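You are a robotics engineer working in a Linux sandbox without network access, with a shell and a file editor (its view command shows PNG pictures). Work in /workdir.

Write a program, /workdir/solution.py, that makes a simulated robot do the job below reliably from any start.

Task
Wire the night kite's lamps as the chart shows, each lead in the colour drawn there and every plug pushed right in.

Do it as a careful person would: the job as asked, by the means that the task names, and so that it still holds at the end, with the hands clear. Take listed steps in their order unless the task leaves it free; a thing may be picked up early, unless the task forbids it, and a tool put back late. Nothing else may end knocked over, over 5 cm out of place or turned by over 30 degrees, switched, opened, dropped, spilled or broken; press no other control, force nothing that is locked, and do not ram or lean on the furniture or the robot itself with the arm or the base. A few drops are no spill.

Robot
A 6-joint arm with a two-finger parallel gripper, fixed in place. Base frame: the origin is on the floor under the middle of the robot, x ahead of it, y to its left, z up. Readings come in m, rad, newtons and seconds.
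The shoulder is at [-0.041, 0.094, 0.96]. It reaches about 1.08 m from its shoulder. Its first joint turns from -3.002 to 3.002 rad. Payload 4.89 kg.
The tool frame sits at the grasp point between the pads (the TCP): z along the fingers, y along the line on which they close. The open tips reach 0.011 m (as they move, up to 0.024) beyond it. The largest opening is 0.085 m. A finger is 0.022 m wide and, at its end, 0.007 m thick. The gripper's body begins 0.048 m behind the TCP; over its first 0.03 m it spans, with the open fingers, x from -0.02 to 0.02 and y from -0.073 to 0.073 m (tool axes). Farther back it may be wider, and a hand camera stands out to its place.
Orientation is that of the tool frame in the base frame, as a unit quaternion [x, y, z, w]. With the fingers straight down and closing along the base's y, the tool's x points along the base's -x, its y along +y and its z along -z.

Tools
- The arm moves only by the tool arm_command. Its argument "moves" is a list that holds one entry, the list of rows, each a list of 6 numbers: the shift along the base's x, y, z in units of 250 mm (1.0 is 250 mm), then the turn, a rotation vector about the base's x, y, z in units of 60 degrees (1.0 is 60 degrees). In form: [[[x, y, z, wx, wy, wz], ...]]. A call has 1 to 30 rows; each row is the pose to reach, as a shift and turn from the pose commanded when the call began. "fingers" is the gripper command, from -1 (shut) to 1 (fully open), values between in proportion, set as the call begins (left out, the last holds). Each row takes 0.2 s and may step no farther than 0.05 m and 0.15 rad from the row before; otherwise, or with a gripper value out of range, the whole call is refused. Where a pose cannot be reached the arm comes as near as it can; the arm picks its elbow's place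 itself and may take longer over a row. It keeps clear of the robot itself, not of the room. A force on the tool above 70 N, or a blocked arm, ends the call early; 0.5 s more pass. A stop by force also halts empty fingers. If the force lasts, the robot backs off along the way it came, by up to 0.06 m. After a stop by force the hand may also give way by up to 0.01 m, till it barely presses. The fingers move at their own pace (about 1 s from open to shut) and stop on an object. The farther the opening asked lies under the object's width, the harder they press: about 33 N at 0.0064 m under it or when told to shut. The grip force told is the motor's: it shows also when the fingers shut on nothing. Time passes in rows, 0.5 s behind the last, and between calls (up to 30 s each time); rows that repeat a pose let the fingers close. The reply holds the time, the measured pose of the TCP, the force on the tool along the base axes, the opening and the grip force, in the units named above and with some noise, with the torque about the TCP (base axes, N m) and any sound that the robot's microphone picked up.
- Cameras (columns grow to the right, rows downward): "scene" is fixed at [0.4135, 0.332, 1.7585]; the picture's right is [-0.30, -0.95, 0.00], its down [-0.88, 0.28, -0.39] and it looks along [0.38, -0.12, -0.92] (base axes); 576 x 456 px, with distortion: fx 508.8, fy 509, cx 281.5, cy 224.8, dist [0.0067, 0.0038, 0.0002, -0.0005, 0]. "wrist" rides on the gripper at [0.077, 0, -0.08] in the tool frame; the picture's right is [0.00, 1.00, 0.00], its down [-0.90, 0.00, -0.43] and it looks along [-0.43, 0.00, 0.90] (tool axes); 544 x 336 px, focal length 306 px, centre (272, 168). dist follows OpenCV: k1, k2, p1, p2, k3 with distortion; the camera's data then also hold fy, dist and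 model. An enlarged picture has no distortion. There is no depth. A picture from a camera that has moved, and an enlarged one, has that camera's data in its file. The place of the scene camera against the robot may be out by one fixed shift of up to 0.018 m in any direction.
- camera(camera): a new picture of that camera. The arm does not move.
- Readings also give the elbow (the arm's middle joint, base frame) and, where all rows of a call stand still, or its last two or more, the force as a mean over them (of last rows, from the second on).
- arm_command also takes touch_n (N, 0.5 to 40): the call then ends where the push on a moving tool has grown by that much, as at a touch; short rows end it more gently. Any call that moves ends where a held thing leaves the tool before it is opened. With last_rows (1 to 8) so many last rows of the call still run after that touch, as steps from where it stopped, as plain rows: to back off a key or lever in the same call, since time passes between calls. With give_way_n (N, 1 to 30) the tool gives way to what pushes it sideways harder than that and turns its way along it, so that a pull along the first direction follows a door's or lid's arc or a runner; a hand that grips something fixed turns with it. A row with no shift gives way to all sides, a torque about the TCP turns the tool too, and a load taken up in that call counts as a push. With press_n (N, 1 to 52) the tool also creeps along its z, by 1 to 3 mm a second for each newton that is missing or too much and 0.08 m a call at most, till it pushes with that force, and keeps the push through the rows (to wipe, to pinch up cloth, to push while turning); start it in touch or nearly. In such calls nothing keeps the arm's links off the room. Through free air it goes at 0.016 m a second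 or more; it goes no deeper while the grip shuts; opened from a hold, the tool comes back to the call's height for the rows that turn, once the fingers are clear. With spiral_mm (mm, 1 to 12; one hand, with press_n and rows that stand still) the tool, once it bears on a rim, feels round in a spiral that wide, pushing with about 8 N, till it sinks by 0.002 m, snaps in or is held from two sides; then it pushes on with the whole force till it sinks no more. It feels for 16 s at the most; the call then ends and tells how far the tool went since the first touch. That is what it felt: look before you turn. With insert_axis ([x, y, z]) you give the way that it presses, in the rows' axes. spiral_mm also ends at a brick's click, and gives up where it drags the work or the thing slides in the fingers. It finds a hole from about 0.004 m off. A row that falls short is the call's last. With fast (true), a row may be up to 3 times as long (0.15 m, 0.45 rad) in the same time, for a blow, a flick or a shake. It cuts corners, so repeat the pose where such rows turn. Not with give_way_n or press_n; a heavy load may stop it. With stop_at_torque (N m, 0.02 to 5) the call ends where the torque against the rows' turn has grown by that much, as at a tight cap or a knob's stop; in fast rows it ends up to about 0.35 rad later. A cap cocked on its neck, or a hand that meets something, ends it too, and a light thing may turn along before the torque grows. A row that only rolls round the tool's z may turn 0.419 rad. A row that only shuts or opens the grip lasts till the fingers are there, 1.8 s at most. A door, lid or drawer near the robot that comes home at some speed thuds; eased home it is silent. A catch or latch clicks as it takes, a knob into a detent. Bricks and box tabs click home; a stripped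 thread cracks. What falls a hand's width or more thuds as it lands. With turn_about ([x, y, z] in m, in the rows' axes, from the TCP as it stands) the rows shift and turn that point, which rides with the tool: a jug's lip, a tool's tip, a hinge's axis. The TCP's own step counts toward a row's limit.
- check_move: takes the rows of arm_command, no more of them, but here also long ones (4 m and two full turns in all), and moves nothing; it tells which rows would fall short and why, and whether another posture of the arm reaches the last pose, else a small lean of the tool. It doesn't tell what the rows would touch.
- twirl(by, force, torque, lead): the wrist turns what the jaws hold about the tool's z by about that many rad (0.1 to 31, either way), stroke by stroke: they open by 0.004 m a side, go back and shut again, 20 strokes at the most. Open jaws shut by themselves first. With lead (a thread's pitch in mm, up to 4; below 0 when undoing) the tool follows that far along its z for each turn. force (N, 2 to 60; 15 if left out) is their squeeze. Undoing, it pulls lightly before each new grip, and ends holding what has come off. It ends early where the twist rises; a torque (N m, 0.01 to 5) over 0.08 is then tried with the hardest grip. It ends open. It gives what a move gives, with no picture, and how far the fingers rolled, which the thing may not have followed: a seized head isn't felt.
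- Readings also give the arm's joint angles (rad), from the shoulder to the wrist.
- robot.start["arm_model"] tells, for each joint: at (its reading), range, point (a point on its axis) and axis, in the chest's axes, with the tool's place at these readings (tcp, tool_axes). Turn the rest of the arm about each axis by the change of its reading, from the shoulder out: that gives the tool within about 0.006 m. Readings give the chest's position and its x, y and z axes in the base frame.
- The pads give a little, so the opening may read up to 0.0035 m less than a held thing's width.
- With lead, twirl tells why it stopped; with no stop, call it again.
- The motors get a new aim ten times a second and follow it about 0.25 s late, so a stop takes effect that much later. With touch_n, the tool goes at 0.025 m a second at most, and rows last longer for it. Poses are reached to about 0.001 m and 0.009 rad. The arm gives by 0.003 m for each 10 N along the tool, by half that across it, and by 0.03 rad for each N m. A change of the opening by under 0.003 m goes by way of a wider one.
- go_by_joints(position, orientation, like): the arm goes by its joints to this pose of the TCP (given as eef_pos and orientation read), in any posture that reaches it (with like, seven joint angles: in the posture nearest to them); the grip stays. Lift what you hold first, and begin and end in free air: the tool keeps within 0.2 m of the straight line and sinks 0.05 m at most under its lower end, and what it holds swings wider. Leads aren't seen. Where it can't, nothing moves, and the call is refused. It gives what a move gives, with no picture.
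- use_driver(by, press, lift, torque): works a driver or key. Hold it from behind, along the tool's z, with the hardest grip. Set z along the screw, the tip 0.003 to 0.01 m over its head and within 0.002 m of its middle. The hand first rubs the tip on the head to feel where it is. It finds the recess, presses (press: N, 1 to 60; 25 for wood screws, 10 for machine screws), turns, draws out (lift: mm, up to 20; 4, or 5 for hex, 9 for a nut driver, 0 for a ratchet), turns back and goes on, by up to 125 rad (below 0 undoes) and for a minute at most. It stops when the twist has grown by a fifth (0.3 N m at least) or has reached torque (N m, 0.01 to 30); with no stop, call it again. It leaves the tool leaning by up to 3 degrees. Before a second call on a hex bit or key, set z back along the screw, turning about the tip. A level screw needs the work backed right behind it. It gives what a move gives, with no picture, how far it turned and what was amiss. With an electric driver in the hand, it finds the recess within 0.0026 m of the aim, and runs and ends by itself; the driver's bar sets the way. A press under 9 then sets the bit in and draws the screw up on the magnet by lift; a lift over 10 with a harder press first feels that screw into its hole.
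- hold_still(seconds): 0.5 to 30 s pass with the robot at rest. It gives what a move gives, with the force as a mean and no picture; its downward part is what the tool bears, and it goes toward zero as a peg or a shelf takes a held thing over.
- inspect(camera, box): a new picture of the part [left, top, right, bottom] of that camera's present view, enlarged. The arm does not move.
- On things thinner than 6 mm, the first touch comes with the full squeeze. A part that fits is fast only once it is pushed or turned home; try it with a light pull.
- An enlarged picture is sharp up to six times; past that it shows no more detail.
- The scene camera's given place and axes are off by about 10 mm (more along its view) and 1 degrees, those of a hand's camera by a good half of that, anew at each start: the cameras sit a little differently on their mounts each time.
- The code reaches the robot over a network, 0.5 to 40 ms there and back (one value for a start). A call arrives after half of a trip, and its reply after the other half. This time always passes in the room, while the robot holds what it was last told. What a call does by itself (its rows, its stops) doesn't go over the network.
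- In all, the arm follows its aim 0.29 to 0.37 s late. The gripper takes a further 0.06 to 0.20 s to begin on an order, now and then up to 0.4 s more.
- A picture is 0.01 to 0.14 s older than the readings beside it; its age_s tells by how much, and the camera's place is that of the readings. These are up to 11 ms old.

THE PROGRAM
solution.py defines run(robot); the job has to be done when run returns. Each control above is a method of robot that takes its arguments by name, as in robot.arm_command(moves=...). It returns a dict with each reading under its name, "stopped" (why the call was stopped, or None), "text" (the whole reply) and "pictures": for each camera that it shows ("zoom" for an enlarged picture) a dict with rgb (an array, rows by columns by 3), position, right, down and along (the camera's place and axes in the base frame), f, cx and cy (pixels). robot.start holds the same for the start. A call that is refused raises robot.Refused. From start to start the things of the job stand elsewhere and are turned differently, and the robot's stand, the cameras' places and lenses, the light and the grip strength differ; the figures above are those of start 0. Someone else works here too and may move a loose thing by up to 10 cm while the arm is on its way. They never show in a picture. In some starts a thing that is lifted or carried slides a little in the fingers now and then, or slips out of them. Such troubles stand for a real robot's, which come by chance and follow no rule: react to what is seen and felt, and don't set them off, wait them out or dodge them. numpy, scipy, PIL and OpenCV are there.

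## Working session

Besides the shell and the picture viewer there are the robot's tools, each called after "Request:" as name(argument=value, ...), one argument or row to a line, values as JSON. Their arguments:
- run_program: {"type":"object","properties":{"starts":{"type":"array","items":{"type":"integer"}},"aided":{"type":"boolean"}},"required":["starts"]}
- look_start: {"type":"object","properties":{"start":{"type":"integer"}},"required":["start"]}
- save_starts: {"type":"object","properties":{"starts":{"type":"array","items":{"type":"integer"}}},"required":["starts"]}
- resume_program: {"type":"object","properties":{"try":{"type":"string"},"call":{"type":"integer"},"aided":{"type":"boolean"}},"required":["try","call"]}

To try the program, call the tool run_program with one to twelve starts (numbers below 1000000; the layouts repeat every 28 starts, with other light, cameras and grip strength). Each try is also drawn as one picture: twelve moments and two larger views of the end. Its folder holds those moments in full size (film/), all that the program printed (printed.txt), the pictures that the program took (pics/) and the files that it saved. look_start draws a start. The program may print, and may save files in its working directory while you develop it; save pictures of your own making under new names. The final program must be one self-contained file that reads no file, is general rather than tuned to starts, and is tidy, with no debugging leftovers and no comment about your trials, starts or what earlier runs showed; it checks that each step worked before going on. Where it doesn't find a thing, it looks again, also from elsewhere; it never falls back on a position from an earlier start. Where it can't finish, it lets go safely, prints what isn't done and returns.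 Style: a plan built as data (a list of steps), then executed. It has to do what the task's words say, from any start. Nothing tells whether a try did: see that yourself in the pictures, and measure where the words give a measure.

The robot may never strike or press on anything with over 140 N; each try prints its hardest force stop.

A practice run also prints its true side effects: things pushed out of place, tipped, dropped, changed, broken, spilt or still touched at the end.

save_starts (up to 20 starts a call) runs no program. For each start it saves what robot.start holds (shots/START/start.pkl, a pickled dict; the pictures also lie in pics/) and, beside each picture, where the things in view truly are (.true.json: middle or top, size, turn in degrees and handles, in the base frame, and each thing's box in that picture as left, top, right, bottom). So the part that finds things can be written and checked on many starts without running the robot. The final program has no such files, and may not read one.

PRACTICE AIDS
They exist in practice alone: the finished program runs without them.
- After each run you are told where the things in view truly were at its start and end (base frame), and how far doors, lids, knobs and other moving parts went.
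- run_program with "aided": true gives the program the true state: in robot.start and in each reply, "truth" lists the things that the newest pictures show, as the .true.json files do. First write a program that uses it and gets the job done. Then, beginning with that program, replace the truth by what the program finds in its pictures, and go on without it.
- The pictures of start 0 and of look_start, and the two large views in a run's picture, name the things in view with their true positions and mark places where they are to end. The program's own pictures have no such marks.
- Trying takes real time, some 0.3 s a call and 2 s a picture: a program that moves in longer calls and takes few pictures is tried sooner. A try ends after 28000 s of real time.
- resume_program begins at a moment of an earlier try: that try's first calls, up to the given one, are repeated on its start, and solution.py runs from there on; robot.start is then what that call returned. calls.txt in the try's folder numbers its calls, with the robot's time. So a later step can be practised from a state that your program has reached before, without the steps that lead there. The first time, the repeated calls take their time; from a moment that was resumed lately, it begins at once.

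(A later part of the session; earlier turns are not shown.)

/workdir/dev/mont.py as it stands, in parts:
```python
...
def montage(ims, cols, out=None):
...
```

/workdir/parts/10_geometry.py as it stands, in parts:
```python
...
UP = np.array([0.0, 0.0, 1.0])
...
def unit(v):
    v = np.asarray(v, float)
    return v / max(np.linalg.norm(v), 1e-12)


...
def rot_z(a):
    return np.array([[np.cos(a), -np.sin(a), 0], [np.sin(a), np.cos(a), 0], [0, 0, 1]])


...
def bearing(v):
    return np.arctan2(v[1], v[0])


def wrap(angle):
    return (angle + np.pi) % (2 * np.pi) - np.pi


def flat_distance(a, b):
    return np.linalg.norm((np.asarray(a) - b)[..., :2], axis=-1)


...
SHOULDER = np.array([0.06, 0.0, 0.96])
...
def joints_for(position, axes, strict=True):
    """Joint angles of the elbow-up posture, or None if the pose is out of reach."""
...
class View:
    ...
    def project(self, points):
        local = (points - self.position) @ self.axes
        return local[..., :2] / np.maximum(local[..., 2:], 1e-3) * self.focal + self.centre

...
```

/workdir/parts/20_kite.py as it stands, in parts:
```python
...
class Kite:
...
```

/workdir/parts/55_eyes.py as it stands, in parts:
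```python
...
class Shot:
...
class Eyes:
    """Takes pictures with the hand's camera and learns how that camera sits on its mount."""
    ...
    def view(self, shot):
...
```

```bash
cd /workdir && cat parts/10_geometry.py parts/15_hand.py
```

```text
"""Wire the night kite's lamps as its chart shows."""
from dataclasses import dataclass, field

import cv2
import numpy as np
from scipy import ndimage
from scipy.optimize import least_squares
from scipy.spatial.transform import Rotation

UP = np.array([0.0, 0.0, 1.0])


class Trouble(Exception):
    """A step did not work out."""


def unit(v):
    v = np.asarray(v, float)
    return v / max(np.linalg.norm(v), 1e-12)


def rot_x(a):
    return np.array([[1, 0, 0], [0, np.cos(a), -np.sin(a)], [0, np.sin(a), np.cos(a)]])


def rot_y(a):
    return np.array([[np.cos(a), 0, np.sin(a)], [0, 1, 0], [-np.sin(a), 0, np.cos(a)]])


def rot_z(a):
    return np.array([[np.cos(a), -np.sin(a), 0], [np.sin(a), np.cos(a), 0], [0, 0, 1]])


def rotation(vector):
    return Rotation.from_rotvec(vector).as_matrix()


def turn_between(start, end):
    """Rotation vector, in the base frame, that takes one orientation to another."""
    return Rotation.from_matrix(end @ start.T).as_rotvec()


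def heading(angle):
    return np.array([np.cos(angle), np.sin(angle), 0.0])


def bearing(v):
    return np.arctan2(v[1], v[0])


def wrap(angle):
    return (angle + np.pi) % (2 * np.pi) - np.pi


def flat_distance(a, b):
    return np.linalg.norm((np.asarray(a) - b)[..., :2], axis=-1)


# ---------------------------------------------------------------- the arm's geometry

SHOULDER = np.array([0.06, 0.0, 0.96])
UPPER_ARM, FOREARM, SIDE_STEP, WRIST_LINK, HAND_LENGTH = 0.425, 0.392, 0.134, 0.1, 0.242
JOINT_LOW = np.array([-2.9, -1.55, 0.22, -1.05, 0.3, -3.0])
JOINT_HIGH = np.array([2.9, 1.85, 2.75, 4.65, 2.84, 3.0])
POINT_DOWN = np.diag([-1.0, 1.0, -1.0])
CAMERA_AT = np.array([0.077, 0.0, -0.08])
CAMERA_AXES = np.array([[0.0, -0.903, -0.43], [1.0, 0.0, 0.0], [0.0, -0.43, 0.903]])


def hand(yaw, pitch):
    """Fingers down and camera towards the robot, then pitched and yawed."""
    return rot_z(yaw) @ rot_y(pitch) @ POINT_DOWN


def arm_points(q):
    """Elbow, end of the forearm, first and second wrist joint, and the tool's axes."""
    plane = rot_z(q[0])
    wrist_axes = plane @ rot_y(q[1] + q[2] - q[3])
    elbow = SHOULDER + plane @ (UPPER_ARM * rot_y(q[1])[:, 2])
    forearm_end = elbow + plane @ (FOREARM * rot_y(q[1] + q[2])[:, 2])
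    first = forearm_end + SIDE_STEP * plane[:, 1]
    second = first + WRIST_LINK * wrist_axes[:, 0]
    return elbow, forearm_end, first, second, wrist_axes @ rot_x(np.pi / 2 - q[4]) @ POINT_DOWN @ rot_z(q[5])


def tool_pose(q):
    *_, wrist, axes = arm_points(q)
    return wrist + HAND_LENGTH * axes[:, 2], axes


def joints_for(position, axes, strict=True):
    """Joint angles of the elbow-up posture, or None if the pose is out of reach."""
    wrist = position - HAND_LENGTH * axes[:, 2] - SHOULDER
    radius = np.hypot(wrist[0], wrist[1])
    if radius < SIDE_STEP + 0.03:
        return None
    swing = bearing(wrist) - np.arcsin(SIDE_STEP / radius)
    plane = rot_z(swing)
    along, wrist = plane.T @ axes[:, 2], plane.T @ wrist
    side, pitch = -np.arcsin(np.clip(along[1], -1, 1)), np.arctan2(-along[0], -along[2])
    spin = (plane @ rot_y(pitch) @ rot_x(-side) @ POINT_DOWN).T @ axes
    out, high = wrist[0] - WRIST_LINK * np.cos(pitch), wrist[2] + WRIST_LINK * np.sin(pitch)
    cosine = (out ** 2 + high ** 2 - UPPER_ARM ** 2 - FOREARM ** 2) / (2 * UPPER_ARM * FOREARM)
    elbow = np.arccos(np.clip(cosine, -1, 1))
    lift = np.arctan2(out, high) - np.arctan2(FOREARM * np.sin(elbow), UPPER_ARM + FOREARM * np.cos(elbow))
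    q = np.array([swing, lift, elbow, lift + elbow - pitch, side + np.pi / 2, np.arctan2(spin[1, 0], spin[0, 0])])
    return None if strict and ((q < JOINT_LOW).any() or (q > JOINT_HIGH).any()) else q


# ---------------------------------------------------------------- pictures

class View:
    """A picture with the place, axes (right, down, along) and lens of its camera."""

    def __init__(self, picture, position, axes):
        self.rgb = np.ascontiguousarray(picture["rgb"])
        self.position, self.axes = position, axes
        self.focal = np.array([picture["f"], picture.get("fy", picture["f"])], float)
        self.centre = np.array([picture["cx"], picture["cy"]], float)
        self.size = np.array(self.rgb.shape[1::-1])
        if picture.get("dist") is not None:
            lens = np.array([[self.focal[0], 0, self.centre[0]], [0, self.focal[1], self.centre[1]], [0, 0, 1]])
            self.rgb = cv2.undistort(self.rgb, lens, np.array(picture["dist"], float))
        self.hidden = np.zeros(self.rgb.shape[:2], np.float32)
        self.cache = {}

    def depth(self, points):
        return (points - self.position) @ self.axes[:, 2]

    def project(self, points):
        local = (points - self.position) @ self.axes
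        return local[..., :2] / np.maximum(local[..., 2:], 1e-3) * self.focal + self.centre

    def ray(self, pixels):
        flat = (np.asarray(pixels, float) - self.centre) / self.focal
        return np.concatenate([flat, np.ones_like(flat[..., :1])], -1) @ self.axes.T

    def on_plane(self, pixels, height):
        ray = self.ray(pixels)
        return self.position + ray * (height - self.position[2]) / np.minimum(ray[..., 2:], -1e-6)

    def sample(self, image, points, outside=0.0):
        """The image's values where the points (rows by columns by 3) show."""
        return sample_pixels(image, self.project(points), outside)

    def sees(self, points):
        return self.sample(self.hidden, points, 1.0) < 0.05


def sample_pixels(image, pixels, outside=0.0):
    return cv2.remap(image, np.clip(pixels, -9999, 9999).astype(np.float32), None, cv2.INTER_LINEAR,
                     borderMode=cv2.BORDER_CONSTANT, borderValue=(outside,) * 4)


def camera_axes(picture):
    return Rotation.from_matrix(np.array([picture["right"], picture["down"], picture["along"]]).T).as_matrix()


def plane_grid(xs, ys, height):
    """Points of a level plane; rows run along x and columns along y."""
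    x, y = np.meshgrid(xs, ys, indexing="ij")
    return np.dstack([x, y, np.full(x.shape, height)])


# ---------------------------------------------------------------- the hand's shape (tool frame)

FINGER_TIP, FINGER_HALF_WIDTH, FULL_OPENING = 0.0244, 0.011, 0.085


def finger_tip(opening):
    """How far the fingers reach beyond the TCP; they swing on links."""
    return FINGER_TIP - 0.0571 + np.sqrt(0.0571 ** 2 - (opening / 2 - 0.0053) ** 2)


def block(front, back):
    """Corners of a block between two rectangles, each (x from, x to, y from, y to, z), in mm."""
    return np.array([[[[r[i], r[2 + j], r[4]] for j in (0, 1)] for i in (0, 1)] for r in (front, back)]) / 1000


def finger_blocks(opening):
    y, z = opening * 500, finger_tip(opening) * 1000
    left = [block((-11, 11, y, y + 7.5, z), (-11, 11, y, y + 7.5, z - 38)),
            block((-8, 8, y + 7, y + 12, z - 6), (-8, 8, y + 7, y + 15, z - 34)),
            block((-14, 14, y + 1, y + 16, z - 35), (-14, 14, y + 1, y + 33, z - 47)),
            block((-14, 14, y + 1, y + 34, z - 47), (-20, 20, 0, 69, -72))]
    return left + [corners * [1, -1, 1] for corners in left]


BODY_BLOCKS = [block((-20, 20, -69, 69, -72), (-20, 20, -62, 62, -95)),
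               block((-20, 20, -30, 30, -68), (-39, 39, -25, 25, -106)),
               block((-39, 39, -20, 20, -106), (-40, 40, -20, 20, -200)),
               block((-30, 30, -32, 32, -106), (-30, 30, -32, 32, -200)),
               block((-56, -32, -20, 20, -86), (-56, -32, -20, 20, -129)),
               block((72, 91, -17, 17, -86), (63, 100, -17, 17, -108)),
               block((63, 100, -17, 17, -108), (30, 80, -8, 8, -130))]


def skin(corners, spacing):
    """Points all over the faces of a block."""
    counts = [int(np.linalg.norm(np.diff(corners, axis=k), axis=-1).max() / spacing) + 2 for k in range(3)]
    shares = np.stack(np.meshgrid(*[np.linspace(0, 1, n) for n in counts], indexing="ij"), -1).reshape(-1, 3)
    shares = shares[((shares == 0) | (shares == 1)).any(1)]
    weights = [np.stack([1 - shares[:, k], shares[:, k]], 1) for k in range(3)]
    return np.einsum("ni,nj,nk,ijkd->nd", *weights, corners)


def finger_points(opening):
    blocks = finger_blocks(opening)
    return np.vstack([skin(b, spacing) for b, spacing in zip(blocks, [0.003, 0.004, 0.006, 0.008] * 2)])


BODY_POINTS = np.vstack([skin(corners, 0.009) for corners in BODY_BLOCKS])
```

```bash
cd /workdir && cat parts/20_kite.py parts/50_arm.py parts/55_eyes.py dev/collect.py dev/build.sh
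```

```text
# ---------------------------------------------------------------- the kite (x to its nose, y to its left)

USUAL_TABLE_HEIGHT = 0.74
BOX_HEIGHT = 0.0225
RING_RADIUS = 0.0035
SAIL = np.array([[0.165, 0.0], [-0.117, 0.245], [-0.117, -0.245]])
SOCKETS = {
    "POWER": (0.0, 0.048), "A": (0.0, 0.016), "B": (0.0, -0.016), "C": (0.0, -0.048),
    "BATTERY": (-0.080, 0.0), "nose IN": (0.088, 0.011),
    "left IN": (-0.057, 0.074), "left OUT": (-0.057, 0.126), "left tip IN": (-0.086, 0.172),
    "right IN": (-0.057, -0.074), "right OUT": (-0.057, -0.126), "right tip IN": (-0.086, -0.172),
}
BOXES = [(-0.024, 0.016, -0.064, 0.064), (-0.102, -0.066, -0.036, 0.036), (0.068, 0.100, -0.024, 0.024),
         (-0.077, -0.045, 0.061, 0.139), (-0.077, -0.045, -0.139, -0.061),
         (-0.106, -0.074, 0.159, 0.207), (-0.106, -0.074, -0.207, -0.159)]
LAMPS = [(-0.061, 0.100), (-0.061, -0.100), (-0.090, 0.194), (-0.090, -0.194), (0.084, -0.011)]


@dataclass
class Kite:
    origin: np.ndarray
    yaw: float

    @property
    def table(self):
        return self.origin[2]

    def to_base(self, points):
        return np.asarray(points, float) @ rot_z(self.yaw).T + self.origin

    def to_kite(self, points):
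        return (np.asarray(points, float) - self.origin) @ rot_z(self.yaw)

    def socket(self, name):
        return self.to_base([*SOCKETS[name], BOX_HEIGHT])


def find_sail(view):
    """The kite's rough pose from the dark blue of its sail, or None."""
    step, half = 0.004, 70
    xs, ys = np.arange(0.0, 1.4, step), np.arange(-0.7, 1.1, step)
    rgb = view.rgb.astype(np.float32) + 4
    blue = (rgb[..., 2] > 1.7 * rgb[..., 0]) & (rgb[..., 2] > 1.45 * rgb[..., 1])
    wood = (rgb[..., 0] > 1.4 * rgb[..., 2]) & (rgb[..., 1] > 1.1 * rgb[..., 2])
    votes = view.sample(blue.astype(np.float32) - wood, plane_grid(xs, ys, USUAL_TABLE_HEIGHT))
    best, found = 0.3, None
    for yaw in np.radians(np.arange(-180, 180, 3)):
        corners = SAIL @ rot_z(yaw)[:2, :2].T / step + half
        inside = cv2.fillPoly(np.zeros((2 * half + 1,) * 2, np.float32), [np.int32(corners[:, ::-1] * 16)], 1, shift=4)
        rim = cv2.dilate(inside, np.ones((7, 7))) - inside
        match = cv2.filter2D(votes, -1, (inside - rim) / (inside + rim).sum(), borderType=cv2.BORDER_CONSTANT)
        row, column = np.unravel_index(match.argmax(), match.shape)
        if match[row, column] > best:
            best, found = match[row, column], Kite(np.array([xs[row], ys[column], USUAL_TABLE_HEIGHT]), yaw)
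    return found


def ring_match(view, points, step):
    """How well a socket's bright ring fits at each point of a level grid."""
    offsets = np.arange(-round(0.006 / step), round(0.006 / step) + 1) * step
    ring = np.exp(-((np.hypot(*np.meshgrid(offsets, offsets)) - RING_RADIUS) / 0.0008) ** 2).astype(np.float32)
    grey = view.sample(view.rgb.astype(np.float32).mean(2), points)
    grey += np.random.default_rng(0).normal(0, 1, grey.shape).astype(np.float32)
    match = np.pad(cv2.matchTemplate(grey, ring, cv2.TM_CCOEFF_NORMED), len(offsets) // 2)
    return match * view.sees(points)


def find_sockets(view, rough):
    """The kite's pose at which the pattern of its sockets fits the rings in the view, or None."""
    step, slack = 0.0005, 80
    xs, ys = np.arange(-0.17, 0.17, step), np.arange(-0.25, 0.25, step)
    match = ring_match(view, rough.to_base(plane_grid(xs, ys, BOX_HEIGHT)), step)
    match = cv2.GaussianBlur(cv2.dilate(np.clip(match - 0.4, 0, 0.4), np.ones((11, 11))), (0, 0), 2)
    best, found = 6 * 0.3, None
    for yaw in np.radians(np.arange(-7, 7, 0.5)):
        cells = np.int32((np.array(list(SOCKETS.values())) @ rot_z(yaw)[:2, :2].T - [xs[0], ys[0]]) / step)
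        total = sum(match[r - slack:r + slack, c - slack:c + slack] for r, c in cells)
        row, column = np.unravel_index(total.argmax(), total.shape)
        if total[row, column] > best:
            best = total[row, column]
            found = Kite(rough.to_base([(row - slack) * step, (column - slack) * step, 0]), rough.yaw + yaw)
    return found


def find_ring(view, near, slack):
    """The pixel of the socket's ring that lies within slack of a point, or None."""
    step = 0.00025
    offsets = np.arange(-slack - 0.006, slack + 0.006, step)
    grid = near + plane_grid(offsets, offsets, 0)
    match = ring_match(view, grid, step)
    row, column = np.unravel_index(match.argmax(), match.shape)
    if match[row, column] < 0.65:
        return None
    weight = np.clip(match[row - 3:row + 4, column - 3:column + 4] - 0.8 * match[row, column], 0, None)
    return view.project(np.tensordot(weight, grid[row - 3:row + 4, column - 3:column + 4], 2) / weight.sum())


# ---------------------------------------------------------------- moving the arm

ROW_SHIFT, ROW_TURN, ROW_SECONDS, ROWS_PER_CALL = 0.045, 0.135, 0.2, 30


def straight(start, end):
    """A leg, that is the pose as a function of progress, along a straight line."""
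    turn = turn_between(start[1], end[1])
    return lambda s: (start[0] + s * (end[0] - start[0]), rotation(s * turn) @ start[1])


def swept(start, end, on_line):
    """A leg on which the hand turns as the joints allow; the TCP keeps to a line or swings with them."""
    first, last = joints_for(*start, strict=False), joints_for(*end, strict=False)
    slip = start[0] - tool_pose(first)[0]

    def pose(s):
        position, axes = tool_pose(first + s * (last - first))
        return start[0] + s * (end[0] - start[0]) if on_line else position + (1 - s) * slip, axes
    return pose


def rows_along(leg, pace=1.0, smooth=False):
    """Poses along a leg, each within one row's step of the one before."""
    marks = np.linspace(0, 1, 41)
    poses = [leg(s) for s in marks]
    steps = [max(np.linalg.norm(b[0] - a[0]) / ROW_SHIFT, np.linalg.norm(turn_between(a[1], b[1])) / ROW_TURN, 1e-6)
             for a, b in zip(poses, poses[1:])]
    travelled = np.r_[0, np.cumsum(steps)]
    count = int(np.ceil(travelled[-1] / pace * (1.6 if smooth else 1) + (3 if smooth else 0)))
    shares = np.arange(1, count + 1) / count
    if smooth:
        shares = (1 - np.cos(np.pi * shares)) / 2
    return [leg(s) for s in np.interp(shares * travelled[-1], travelled, marks)]


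class Arm:
    """Sends rows, and keeps track of the commanded pose and of what was heard."""

    def __init__(self, robot):
        self.robot, self.reading = robot, robot.start
        self.aim = self.pose
        self.heard = []

    @property
    def pose(self):
        return np.array(self.reading["eef_pos"]), Rotation.from_quat(self.reading["orientation"]).as_matrix()

    @property
    def opening(self):
        return self.reading["gripper_width"]

    @property
    def force(self):
        return np.array(self.reading.get("mean force", self.reading["contact_force"]))

    def follow(self, poses, opening=None, **options):
        """Runs through the poses; returns why the arm stopped early, or None."""
        if opening is not None:
            options["fingers"] = float(np.clip(2 * opening / FULL_OPENING - 1, -1, 1))
        for first in range(0, len(poses), ROWS_PER_CALL):
            part = poses[first:first + ROWS_PER_CALL]
            rows = [[*((position - self.aim[0]) / 0.25).tolist(), *(turn_between(self.aim[1], axes) / np.radians(60)).tolist()]
                    for position, axes in part]
            self.reading = self.robot.arm_command(moves=[rows], **options)
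            self.heard.append(str(self.reading.get("heard", "")))
            self.update_aim(part[-1], bool(self.reading["stopped"]) or "press_n" in options)
            if self.reading["stopped"]:
                return self.reading["stopped"]
        return None

    def update_aim(self, wanted, lost_track):
        """Blends in the measured pose, so that a lasting offset is made up for by the next move."""
        position, axes = self.pose
        share = 1.0 if lost_track or np.linalg.norm(position - wanted[0]) > 0.006 else 0.6
        self.aim = (wanted[0] + share * (position - wanted[0]), rotation(share * turn_between(wanted[1], axes)) @ wanted[1])

    def line_to(self, position, axes=None, pace=1.0, smooth=False, rest=0, **options):
        end = (np.asarray(position, float), self.aim[1] if axes is None else axes)
        return self.follow(rows_along(straight(self.aim, end), pace, smooth) + [end] * rest, **options)

    def set_opening(self, opening):
        return self.follow([self.aim] * 2, opening)


# ---------------------------------------------------------------- the hand's camera

def looking_at(target, distance, yaw, slant):
    """The tool pose whose camera sees the target from that far, slanting from straight down."""
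    axes = hand(yaw, np.arcsin(0.43) - slant)
    return target - axes @ (CAMERA_AT + distance * CAMERA_AXES[:, 2]), axes


@dataclass
class Shot:
    picture: dict
    tcp: np.ndarray
    opening: float


class Eyes:
    """Takes pictures with the hand's camera and learns how that camera sits on its mount."""

    def __init__(self, robot, arm):
        self.robot, self.arm = robot, arm
        self.mount_error = np.zeros(6)

    def shoot(self, box=None):
        if box is None:
            picture = self.robot.camera(camera="wrist")["pictures"]["wrist"]
        else:
            picture = self.robot.inspect(camera="wrist", box=[int(edge) for edge in box])["pictures"]["zoom"]
        return Shot(picture, self.arm.pose[0], self.arm.opening)

    def placed(self, shot, mount_error):
        """Place and axes of the camera, and axes of the tool, when the shot was taken."""
        given = camera_axes(shot.picture)
        tool = given @ CAMERA_AXES.T
        return shot.tcp + tool @ (CAMERA_AT + mount_error[:3]), given @ rotation(mount_error[3:]), tool

    def view(self, shot):
        position, axes, tool = self.placed(shot, self.mount_error)
        view = View(shot.picture, position, axes)
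        view.tool = shot.tcp, tool
        for corners in finger_blocks(shot.opening):
            outline = view.project(shot.tcp + corners.reshape(-1, 3) @ tool.T)
            cv2.fillConvexPoly(view.hidden, cv2.convexHull(np.int32(np.clip(outline, -9999, 9999))), 1)
        view.hidden = cv2.dilate(view.hidden, np.ones((int(view.focal[0] / 120) * 2 + 1,) * 2))
        return view

    def look(self, at=None, span=None):
        """The whole view, or an enlarged one that shows span metres of the picture's height round a point."""
        if at is None:
            return self.view(self.shoot())
        whole = self.robot.start["pictures"]["wrist"]
        position, axes = self.arm.pose
        local = ((at - position) @ axes - CAMERA_AT - self.mount_error[:3]) @ CAMERA_AXES
        size = np.array(whole["rgb"].shape[1::-1])
        half = size / 2 * np.clip(whole["f"] * span / local[2] / size[1], 1 / 6, 1)
        middle = np.clip(local[:2] / local[2] * whole["f"] + [whole["cx"], whole["cy"]], half, size - half)
        return self.view(self.shoot([*(middle - half), *(middle + half)]))

    def calibrate(self, shots, kite):
        """Fits the camera's mount and the kite's pose to the sockets' rings; returns the kite, or None."""
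        for slack in (0.012, 0.004, 0.002):
            views = [self.view(shot) for shot in shots]
            seen = [(k, name, find_ring(view, kite.socket(name), slack)) for k, view in enumerate(views) for name in SOCKETS]
            seen = [ring for ring in seen if ring[2] is not None]
            if len(seen) < 5 * len(shots):
                return None

            def misfit(values):
                trial = Kite(values[6:9], values[9])
                for view, shot in zip(views, shots):
                    view.position, view.axes, _ = self.placed(shot, values[:6])
                errors = [views[k].project(trial.socket(name)) - pixel for k, name, pixel in seen]
                return np.r_[np.concatenate(errors), values[:6] * 20]

            fit = least_squares(misfit, np.r_[self.mount_error, kite.origin, kite.yaw], loss="cauchy", f_scale=0.5, x_scale=0.001)
            self.mount_error, kite = fit.x[:6], Kite(fit.x[6:9], fit.x[9])
        return kite if np.median(np.abs(fit.fun)) < 0.4 else None

import pickle
def run(robot):
    arm=Arm(robot); eyes=Eyes(robot,arm); out={}
    def go(pose,**k):
        if joints_for(*pose) is None: print('unreach'); return False
        arm.follow(rows_along(swept(arm.aim,pose,False))+[pose]*2,**k); return True
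    go((np.array([0.45,-0.25,1.1]),hand(0,0)))
    p=robot.camera(camera='scene')['pictures']['scene']; out['scene']=p
    k=find_sail(View(p,p['position'],camera_axes(p)))
    go(looking_at(k.to_base([0.0,0,0.02]),0.33,0,np.radians(10)))
    shots=[eyes.shoot()]; v=eyes.view(shots[0]); k=find_sail(v); k=find_sockets(v,k)
    for d,yaw,sl in [(0.26,70,25),(0.24,0,45),(0.26,-70,25),(0.2,0,10)]:
        if go(looking_at(k.to_base([-0.03,0,0.02]),d,np.radians(yaw),np.radians(sl))): shots.append(eyes.shoot())
    k=eyes.calibrate(shots,k); out['cal']=[vars(s) for s in shots]; out['kite']=(k.origin,k.yaw); out['mount']=eyes.mount_error
    print(np.round(k.origin,4),round(k.yaw,4),np.round(eyes.mount_error*1000,1))
    out['survey']=[]; out['close']=[]
    for y in (0.3,0,-0.3):
        for sl in (10,15,20,25,30,35):
            pose=looking_at(k.to_base([0.05,y,0]),0.5,0,np.radians(sl))
            if joints_for(*pose) is not None: break
        go(pose)
        out['survey'].append([vars(eyes.shoot(b)) for b in (None,[136,0,408,168],[136,168,408,336])])
    for x,y in ((0.05,-0.25),(-0.07,-0.29),(-0.06,0.28),(0.1,0.28)):
        pair=[]
        for yaw in (-35,35):
            t=k.to_base([x,y,0])
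            for sl in range(20,60,5):
                pose=looking_at(t,0.24,bearing(t)+np.radians(yaw),np.radians(sl))
                if joints_for(*pose) is not None: break
            if go(pose): pair.append(vars(eyes.shoot([136,70,408,238])))
        out['close'].append(pair)
    pickle.dump(out,open('data.pkl','wb'))
#!/bin/bash
cd /workdir; cat parts/*.py "$@" > solution.py; python3 -m py_compile solution.py && wc -l solution.py
```

```bash
cd /workdir && cat dev/mont.py && cat > dev/d1.py <<'E'
import pickle,sys,cv2,numpy as np
ims=[]
for s in (0,9,11,15,16,23,25):
    d=pickle.load(open(f'runs/012_start{s}/data.pkl','rb'))
    ims.append(np.hstack([t[0]['picture']['rgb'] for t in d['survey']]))
cv2.imwrite('v/a.png',np.vstack(ims[:4])[...,::-1])
print([ (t[1]['picture']['rgb'].shape,t[1]['picture']['f']) for t in d['survey']], d['survey'][0][0]['picture'].keys())
E
python3 dev/d1.py
```

```text
import sys, cv2, numpy as np
def montage(ims, cols, out=None):
    h=max(i.shape[0] for i in ims); w=max(i.shape[1] for i in ims)
    rows=(len(ims)+cols-1)//cols
    M=np.zeros((rows*h,cols*w,3),np.uint8)
    for k,i in enumerate(ims):
        if i.ndim==2: i=np.dstack([i]*3)
        M[k//cols*h:k//cols*h+i.shape[0],k%cols*w:k%cols*w+i.shape[1]]=i
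    if out: cv2.imwrite(out,M)
    return M
if __name__=='__main__':
    montage([cv2.imread(f) for f in sys.argv[3:]],int(sys.argv[2]),sys.argv[1])
[((336, 544, 3), 612.2), ((336, 544, 3), 612.2), ((336, 544, 3), 612.2)] dict_keys(['position', 'right', 'down', 'along', 'f', 'cx', 'cy', 'age_s', 'rgb'])
```

View /workdir/v/a.png

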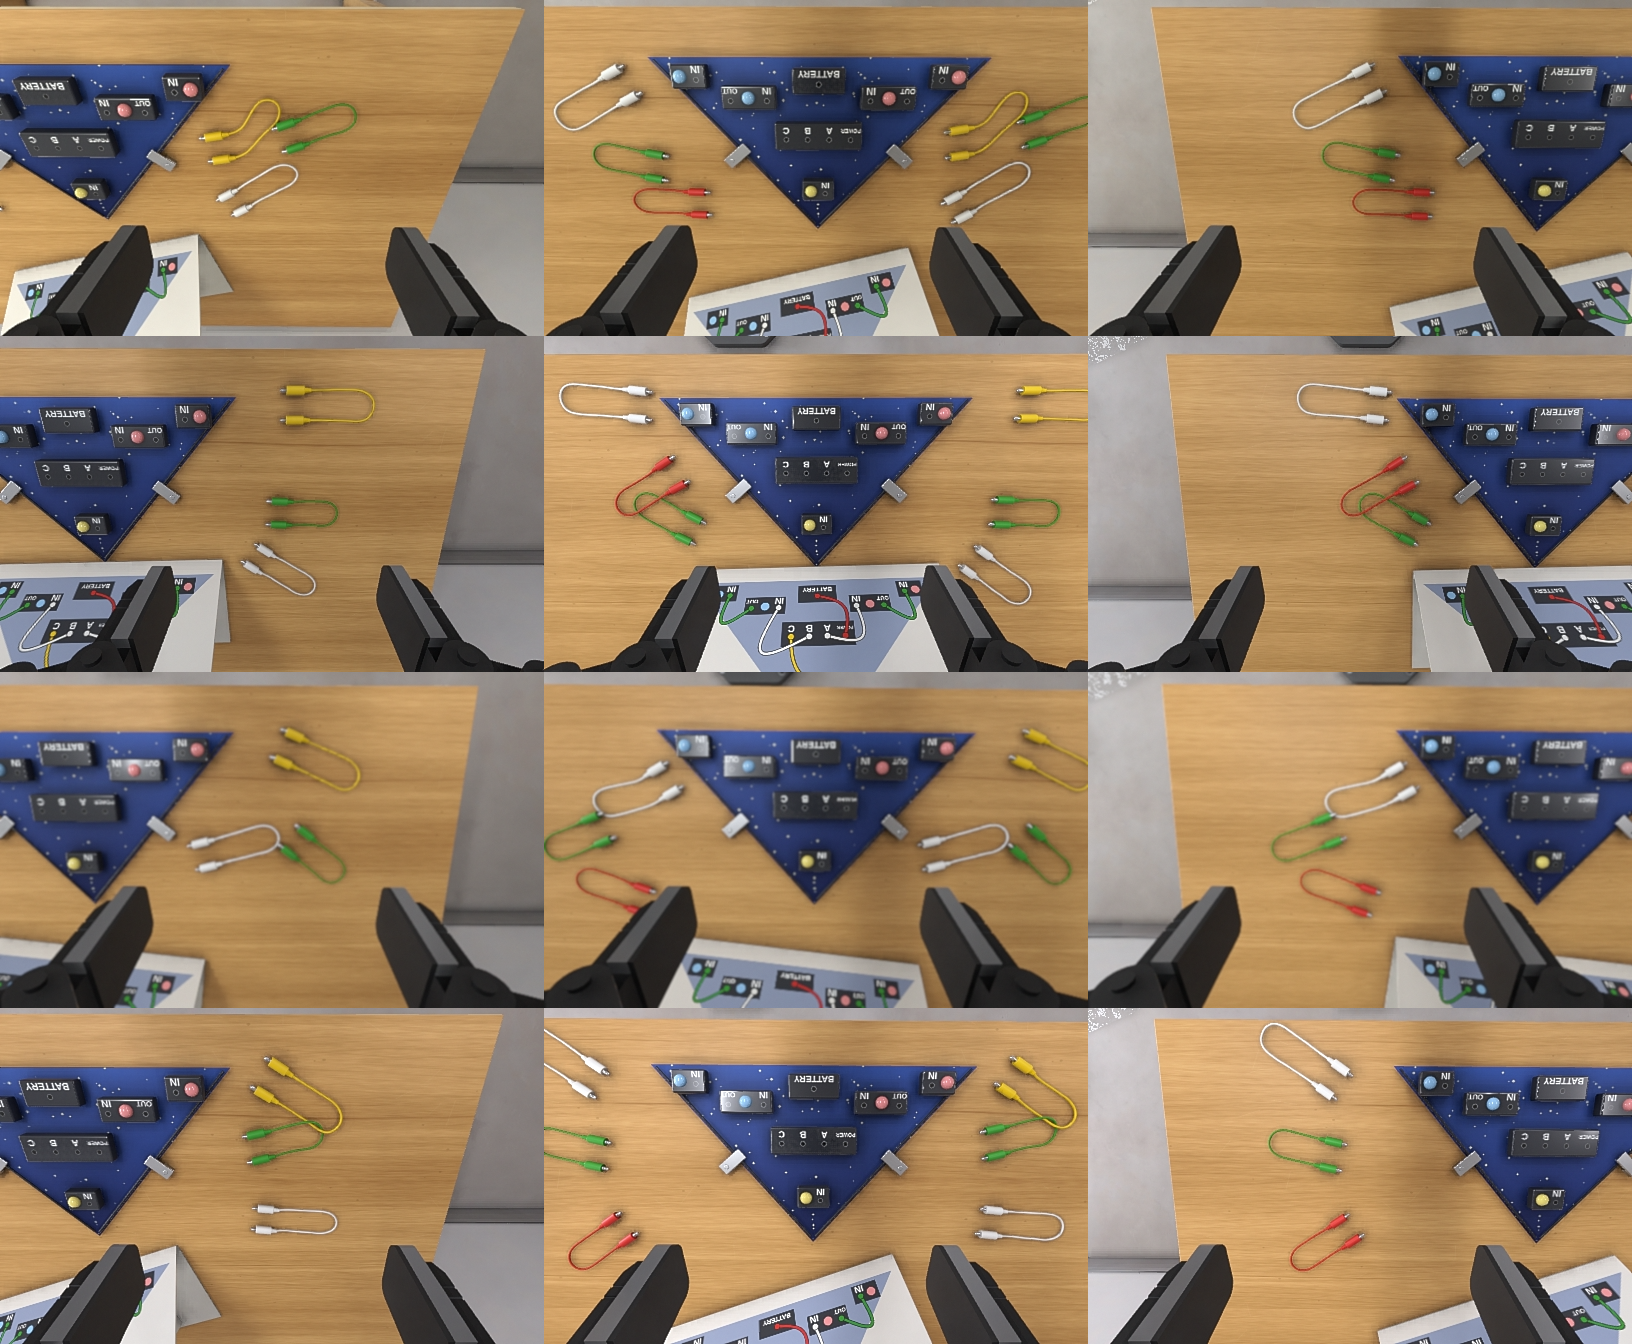

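```bash
cd /workdir && cat > dev/d1.py <<'E'
import pickle,sys,cv2,numpy as np
sys.path.insert(0,'dev')
from mont import montage
ims=[]
for s in (0,11,16,23,25):
    d=pickle.load(open(f'runs/012_start{s}/data.pkl','rb'))
    ims+= [cv2.resize(d['close'][i][0]['picture']['rgb'][...,::-1],None,fx=.75,fy=.75,interpolation=cv2.INTER_AREA) for i in range(4) if d['close'][i]][:4]
montage(ims,4,'v/a.png')
E
python3 dev/d1.py
```

```text
(no output)
```

View /workdir/v/a.png

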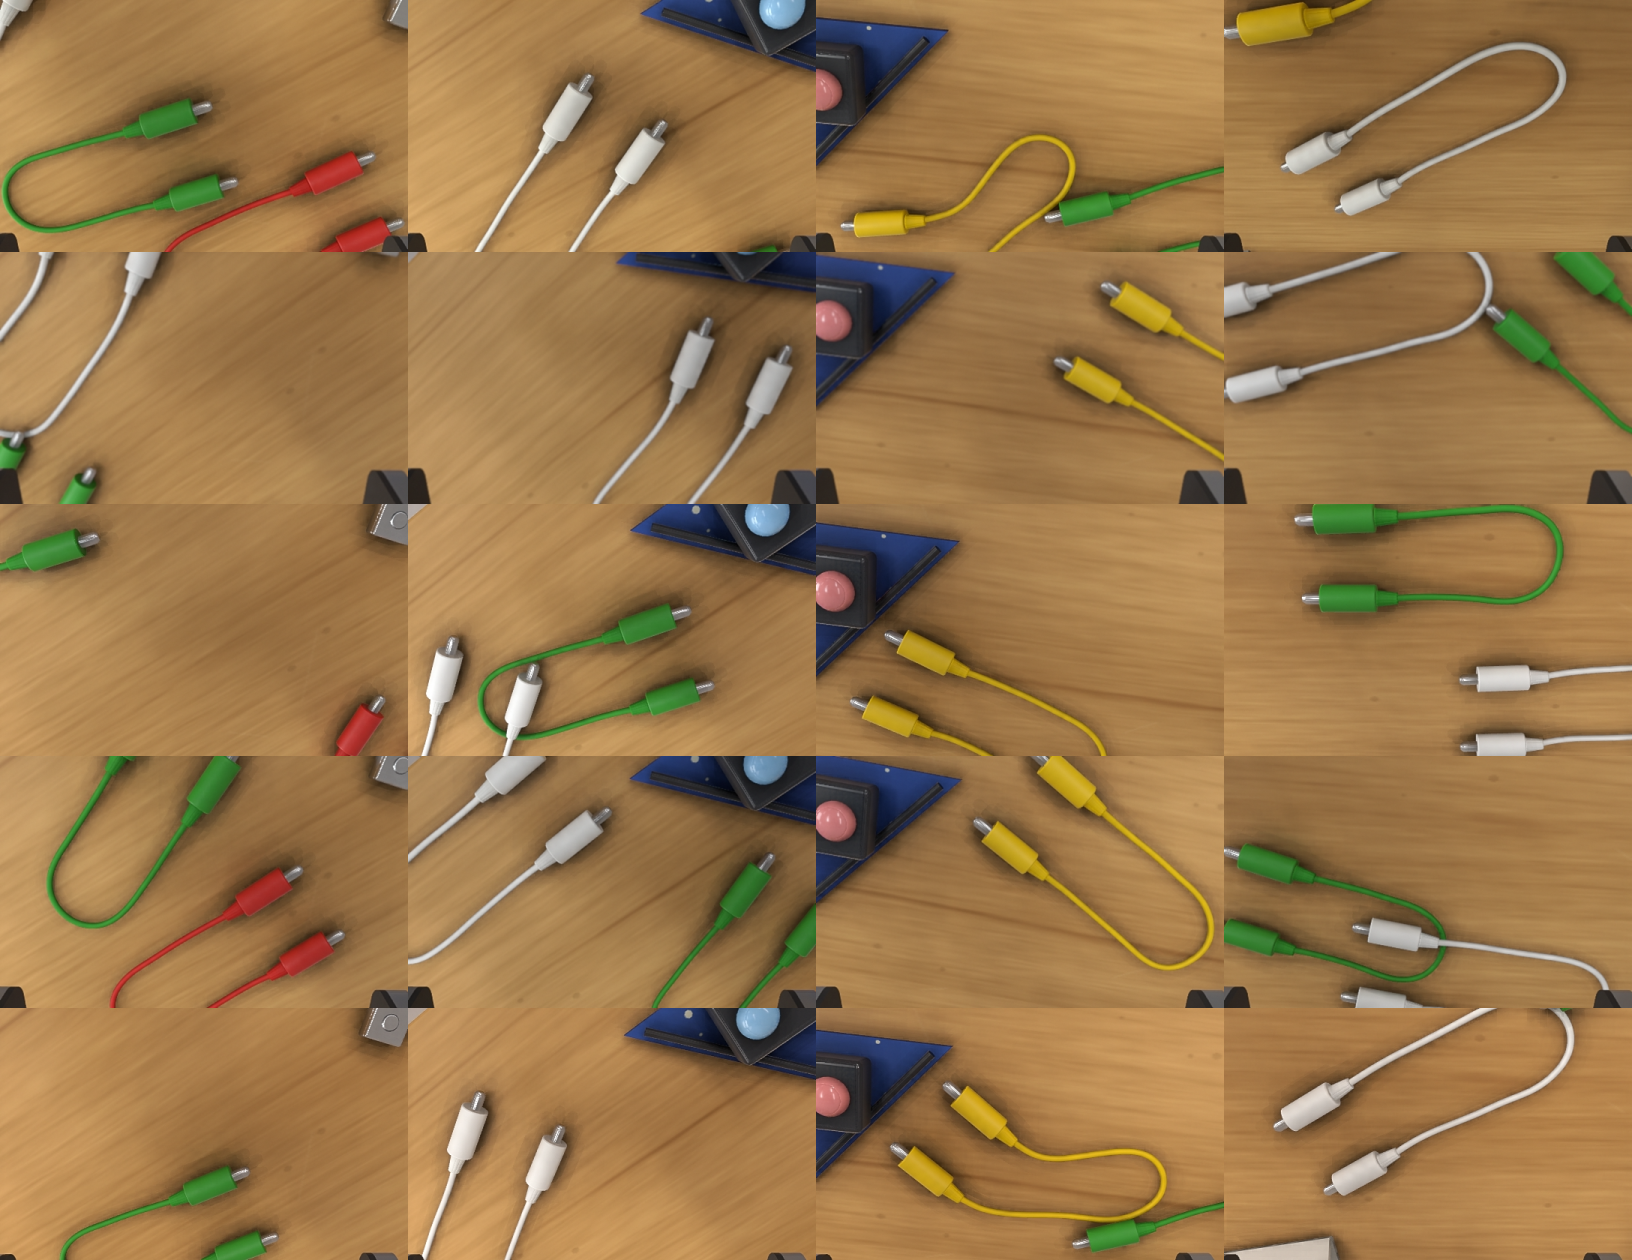

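```bash
cd /workdir && python3 - <<'E'
import json,glob
f=sorted(glob.glob('shots/23/**/*.true.json',recursive=True)); print(f)
t=json.load(open(f[0]))
print(type(t))
for x in (t if isinstance(t,list) else t.get('things',t)):
    print(str(x)[:330])
E
```

```text
['shots/23/pics/000_scene.true.json', 'shots/23/pics/000_wrist.true.json']
<class 'dict'>
{'name': 'red lead', 'centre': [0.715, -0.006, 0.742], 'corners': [[0.733, 0.043, 0.746], [0.691, 0.041, 0.746], [0.702, -0.041, 0.742], [0.732, -0.04, 0.742]], 'top_z': 0.746, 'box': [258, 151, 282, 173]}
{'name': 'red plug', 'centre': [0.69, 0.062, 0.746], 'size': [0.013, 0.013, 0.046], 'yaw': 143.0, 'tilt': 90, 'foot_top_z': [0.74, 0.753], 'box': [266, 172, 274, 186]}
{'name': 'red plug', 'centre': [0.732, 0.064, 0.746], 'size': [0.013, 0.013, 0.046], 'yaw': 93.0, 'tilt': 90, 'foot_top_z': [0.74, 0.753], 'box': [250, 168, 258, 182]}
{'name': 'yellow lead', 'centre': [0.561, 0.628, 0.742], 'corners': [[0.569, 0.668, 0.742], [0.516, 0.592, 0.746], [0.553, 0.572, 0.746], [0.594, 0.654, 0.742]], 'top_z': 0.746, 'box': [195, 382, 246, 426]}
{'name': 'yellow plug', 'centre': [0.506, 0.574, 0.746], 'size': [0.013, 0.013, 0.046], 'yaw': -15.0, 'tilt': 90, 'foot_top_z': [0.74, 0.753], 'box': [244, 384, 264, 400]}
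{'name': 'yellow plug', 'centre': [0.543, 0.554, 0.746], 'size': [0.013, 0.013, 0.046], 'yaw': 131.0, 'tilt': 90, 'foot_top_z': [0.74, 0.753], 'box': [232, 369, 251, 383]}
{'name': 'white lead', 'centre': [0.505, -0.08, 0.742], 'corners': [[0.523, -0.023, 0.746], [0.481, -0.025, 0.746], [0.493, -0.122, 0.742], [0.524, -0.118, 0.742]], 'top_z': 0.746, 'box': [345, 149, 370, 178]}
{'name': 'white plug', 'centre': [0.48, -0.005, 0.746], 'size': [0.013, 0.013, 0.046], 'yaw': 168.0, 'tilt': 90, 'foot_top_z': [0.74, 0.753], 'box': [355, 178, 362, 193]}
{'name': 'white plug', 'centre': [0.522, -0.003, 0.746], 'size': [0.013, 0.013, 0.046], 'yaw': 44.0, 'tilt': 90, 'foot_top_z': [0.74, 0.753], 'box': [338, 174, 346, 188]}
{'name': 'white lead', 'centre': [0.78, 0.617, 0.742], 'corners': [[0.773, 0.66, 0.742], [0.752, 0.565, 0.746], [0.793, 0.559, 0.746], [0.801, 0.656, 0.742]], 'top_z': 0.746, 'box': [104, 335, 148, 383]}
{'name': 'white plug', 'centre': [0.749, 0.545, 0.747], 'size': [0.013, 0.013, 0.046], 'yaw': -78.0, 'tilt': 90, 'foot_top_z': [0.74, 0.753], 'box': [146, 327, 161, 345]}
{'name': 'white plug', 'centre': [0.79, 0.538, 0.746], 'size': [0.013, 0.013, 0.046], 'yaw': 153.0, 'tilt': 90, 'foot_top_z': [0.74, 0.753], 'box': [130, 317, 145, 336]}
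{'name': 'green lead', 'centre': [0.637, 0.001, 0.742], 'corners': [[0.64, 0.049, 0.746], [0.601, 0.032, 0.746], [0.634, -0.031, 0.742], [0.662, -0.022, 0.742]], 'top_z': 0.746}
{'name': 'green plug', 'centre': [0.593, 0.051, 0.746], 'size': [0.013, 0.013, 0.046], 'yaw': -176.0, 'tilt': 90, 'foot_top_z': [0.74, 0.753], 'box': [305, 180, 310, 196]}
{'name': 'green plug', 'centre': [0.631, 0.068, 0.746], 'size': [0.013, 0.013, 0.046], 'yaw': 48.0, 'tilt': 90, 'foot_top_z': [0.74, 0.753]}
{'name': 'green lead', 'centre': [0.752, 0.536, 0.742], 'corners': [[0.745, 0.568, 0.742], [0.72, 0.501, 0.746], [0.76, 0.49, 0.746], [0.775, 0.56, 0.742]], 'top_z': 0.746, 'box': [139, 312, 176, 348]}
```

```bash
cd /workdir && cat > dev/lib.py <<'E'
import glob,pickle,json,sys,time
sys.path.insert(0,'/workdir/dev')
from mont import montage
src=''.join(open(f).read() for f in sorted(glob.glob('/workdir/parts/*.py')))
open('/tmp/_parts.py','w').write(src)
exec(compile(src,'/tmp/_parts.py','exec'))
np.set_printoptions(precision=4,suppress=True,linewidth=150)
STARTS=(0,9,11,15,16,23,25)
def load(s):
    d=pickle.load(open(f'/workdir/runs/012_start{s}/data.pkl','rb'))
    e=Eyes.__new__(Eyes); e.mount_error=d['mount']; e.wood=None
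    return d,e,Kite(*d['kite'])
def truth(s):
    t=json.load(open(f'/workdir/shots/{s%28}/pics/000_scene.true.json'))
    return t['things']
E
cat > dev/d2.py <<'E'
exec(open('/workdir/dev/lib.py').read())
for s in STARTS:
    d,e,k=load(s)
    res={}
    for pair in d['close']:
        for sh in pair:
            v=e.view(Shot(**sh)); rgb=v.rgb.astype(np.float32)
            wood=np.median(rgb.reshape(-1,3),0); res.setdefault('wood',[]).append(wood)
            for t in truth(s):
                if t['name'].endswith('plug'):
                    p=v.project(np.array(t['centre']))
                    if (p>10).all() and (p<v.size-10).all():
                        x,y=p.astype(int); res.setdefault(t['name'],[]).append(np.median(rgb[y-6:y+7,x-6:x+7].reshape(-1,3),0))
    w=np.median(res['wood'],0)
    f=lambda c:np.array([np.log(c[0]/c[1]),np.log(c[2]/c[1]),np.log(c[1])])
    print(s,'wood',w,np.round(f(w),2),' | '.join(f"{n[:3]} {np.median(c,0).astype(int)} {np.round(f(np.median(c,0))-f(w),2)}" for n,c in sorted(res.items()) if n!='wood'))
E
python3 dev/d2.py
```

```text
0 wood [163.  122.5  71. ] [ 0.29 -0.55  4.81] gre [ 61 139  53] [-1.11 -0.41  0.13] | red [187  55  50] [ 0.93  0.44 -0.79] | whi [207 205 197] [-0.28  0.5   0.52] | yel [197 165  36] [-0.11 -0.98  0.3 ]
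9 wood [157. 120.  75.] [ 0.27 -0.47  4.79] gre [ 54 120  50] [-1.07 -0.41  0.  ] | red [175  54  51] [ 0.9   0.41 -0.79] | whi [199 200 202] [-0.27  0.48  0.51] | yel [207 176  50] [-0.11 -0.78  0.38]
11 wood [157.  118.5  73. ] [ 0.28 -0.48  4.77] gre [ 60 101  52] [-0.81 -0.18 -0.15] | red [183  58  54] [ 0.87  0.41 -0.71] | whi [204 205 204] [-0.29  0.48  0.55] | yel [187 157  36] [-0.11 -0.97  0.28]
15 wood [167.5 128.   79.5] [ 0.27 -0.48  4.85] gre [ 76 157  74] [-0.99 -0.28  0.2 ] | whi [220 219 221] [-0.26  0.49  0.54] | yel [203 169  37] [-0.09 -1.05  0.28]
16 wood [162.  121.5  74. ] [ 0.29 -0.5   4.8 ] gre [ 58 130  52] [-1.09 -0.42  0.07] | red [185  59  56] [ 0.86  0.44 -0.72] | whi [221 218 215] [-0.28  0.48  0.59] | yel [192 159  39] [-0.1  -0.9   0.27]
23 wood [157. 118.  73.] [ 0.29 -0.48  4.77] gre [ 56 131  51] [-1.14 -0.46  0.1 ] | red [168  48  44] [ 0.97  0.39 -0.9 ] | whi [194 193 191] [-0.28  0.47  0.49] | yel [190 157  29] [-0.1  -1.19  0.29]
25 wood [174.  128.   76.5] [ 0.31 -0.51  4.85] gre [ 66 141  56] [-1.07 -0.41  0.1 ] | whi [221 214 207] [-0.27  0.48  0.51] | yel [209 169  40] [-0.1  -0.92  0.28]
```

```bash
cd /workdir && cat > dev/d3.py <<'E'
exec(open('/workdir/dev/lib.py').read())
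def plugs(s):
    T=truth(s); out=[]
    for t in T:
        if t['name'].endswith('lead'):
            c=np.array(t['corners']); ends=c[c[:,2]>0.7445]; rest=c[c[:,2]<=0.7445]
            ps=[np.array(p['centre']) for p in T if p['name']==t['name'].replace('lead','plug') and np.linalg.norm(c-p['centre'],axis=1).min()<0.026]
            r=[]
            if len(ps)==2:
                for p in ps:
                    e=c[np.linalg.norm(c-p,axis=1).argmin()]; a=p-e; a[2]=0; r.append((p,unit(a)))
            elif len(ends)==2:
                a=ends.mean(0)-rest.mean(0); a[2]=0; a=unit(a); r=[(e+0.021*a,a) for e in ends]
            out.append((t['name'][:3],r))
    return out
def feas(p,a,phis,sgn,mis):
    for m in mis:
        b=rot_z(np.radians(m))@a
        for ph in np.radians(phis):
            z=np.cos(ph)*b-np.sin(ph)*UP; x=sgn*(np.sin(ph)*b+np.cos(ph)*UP); R=np.array([x,np.cross(z,x),z]).T
            if all(joints_for(p-(0.018+d)*z,R) is not None for d in (0,0.03)): return True
    return False
n={}
for s in range(28):
    row=[]
    for name,r in plugs(s):
        if not r: row.append(name+':?'); continue
        if any(feas(p,a,[40,45,50],1,[0]) for p,a in r): k='ok'
        elif any(feas(p,a,[40,45,50],1,[15,-15,30,-30]) for p,a in r): k='ok30'
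        elif any(feas(p,a,range(50,140,5),g,[0]) for p,a in r for g in (1,-1)): k='any'
        elif any(feas(p,a,range(50,140,5),g,[15,-15,30,-30]) for p,a in r for g in (1,-1)): k='any30'
        elif any(feas(p,a,range(50,140,5),g,[45,-45,60,-60]) for p,a in r for g in (1,-1)): k='any60'
        else: k='NONE'
        n[k]=n.get(k,0)+1
        if k!='ok': row.append(f"{name}:{k}({min(flat_distance(p,SHOULDER) for p,a in r):.2f},{np.degrees(wrap(bearing(r[0][1])-bearing(r[0][0]-SHOULDER))):.0f})")
    print(s,' '.join(row))
print(n)
E
python3 dev/d3.py
```

```text
0 yel:ok30(0.89,-116) whi:any30(0.99,-89) gre:any(0.95,-112)
1 yel:ok30(0.83,-124) whi:any(0.95,-112) gre:any(0.85,-147)
2 yel:any(0.76,-170) whi:any(0.92,-117) gre:any(0.88,-160)
3 yel:any(0.83,-164) whi:any(0.95,-122) gre:any(0.91,-139)
4 whi:ok30(0.88,-96) gre:any(0.93,-125)
5 whi:any(0.90,-138) gre:ok30(0.77,-141)
6 red:ok30(0.85,108) whi:any(0.95,-115) gre:ok30(0.84,-136)
7 yel:any(0.78,-168) gre:ok30(0.85,-130)
8 whi:ok30(0.81,-121)
9 yel:ok30(0.76,-144) whi:any(0.91,-164) gre:any(0.85,-136)
10 whi:ok30(0.78,-143)
11 yel:ok30(0.73,-166) gre:any(0.84,-173)
12 whi:ok30(0.81,-119)
13 yel:any(0.84,-146) whi:any(0.91,-149) gre:ok30(0.84,-124)
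14 yel:ok30(0.80,-147) whi:any(0.95,-120) gre:ok30(0.86,-122)
15 yel:any(0.78,-173) whi:any(0.93,-134) gre:?
16 yel:ok30(0.76,-155) whi:any(0.94,-127) gre:ok30(0.83,-128)
17 whi:ok30(0.93,-108) gre:ok30(0.84,-123)
18 whi:any(0.91,-125) gre:any(0.80,-170)
19 whi:any(0.89,-157) gre:any(0.92,-141)
20 yel:ok30(0.84,-127) whi:any30(0.98,-108) gre:ok30(0.89,-121)
21 gre:any(0.78,-174)
22 whi:any(0.91,-160)
23 yel:ok30(0.73,-171) whi:any(0.88,-137) gre:ok30(0.81,-143)
24 yel:ok30(0.75,-149) whi:any(0.92,-158) gre:ok30(0.83,-126)
25 red:ok30(0.81,118) yel:any(0.76,-171) gre:ok30(0.86,-115)
26 whi:any(0.89,-135)
27 whi:any(0.91,-163)
{'ok': 105, 'ok30': 27, 'any30': 2, 'any': 33}
```

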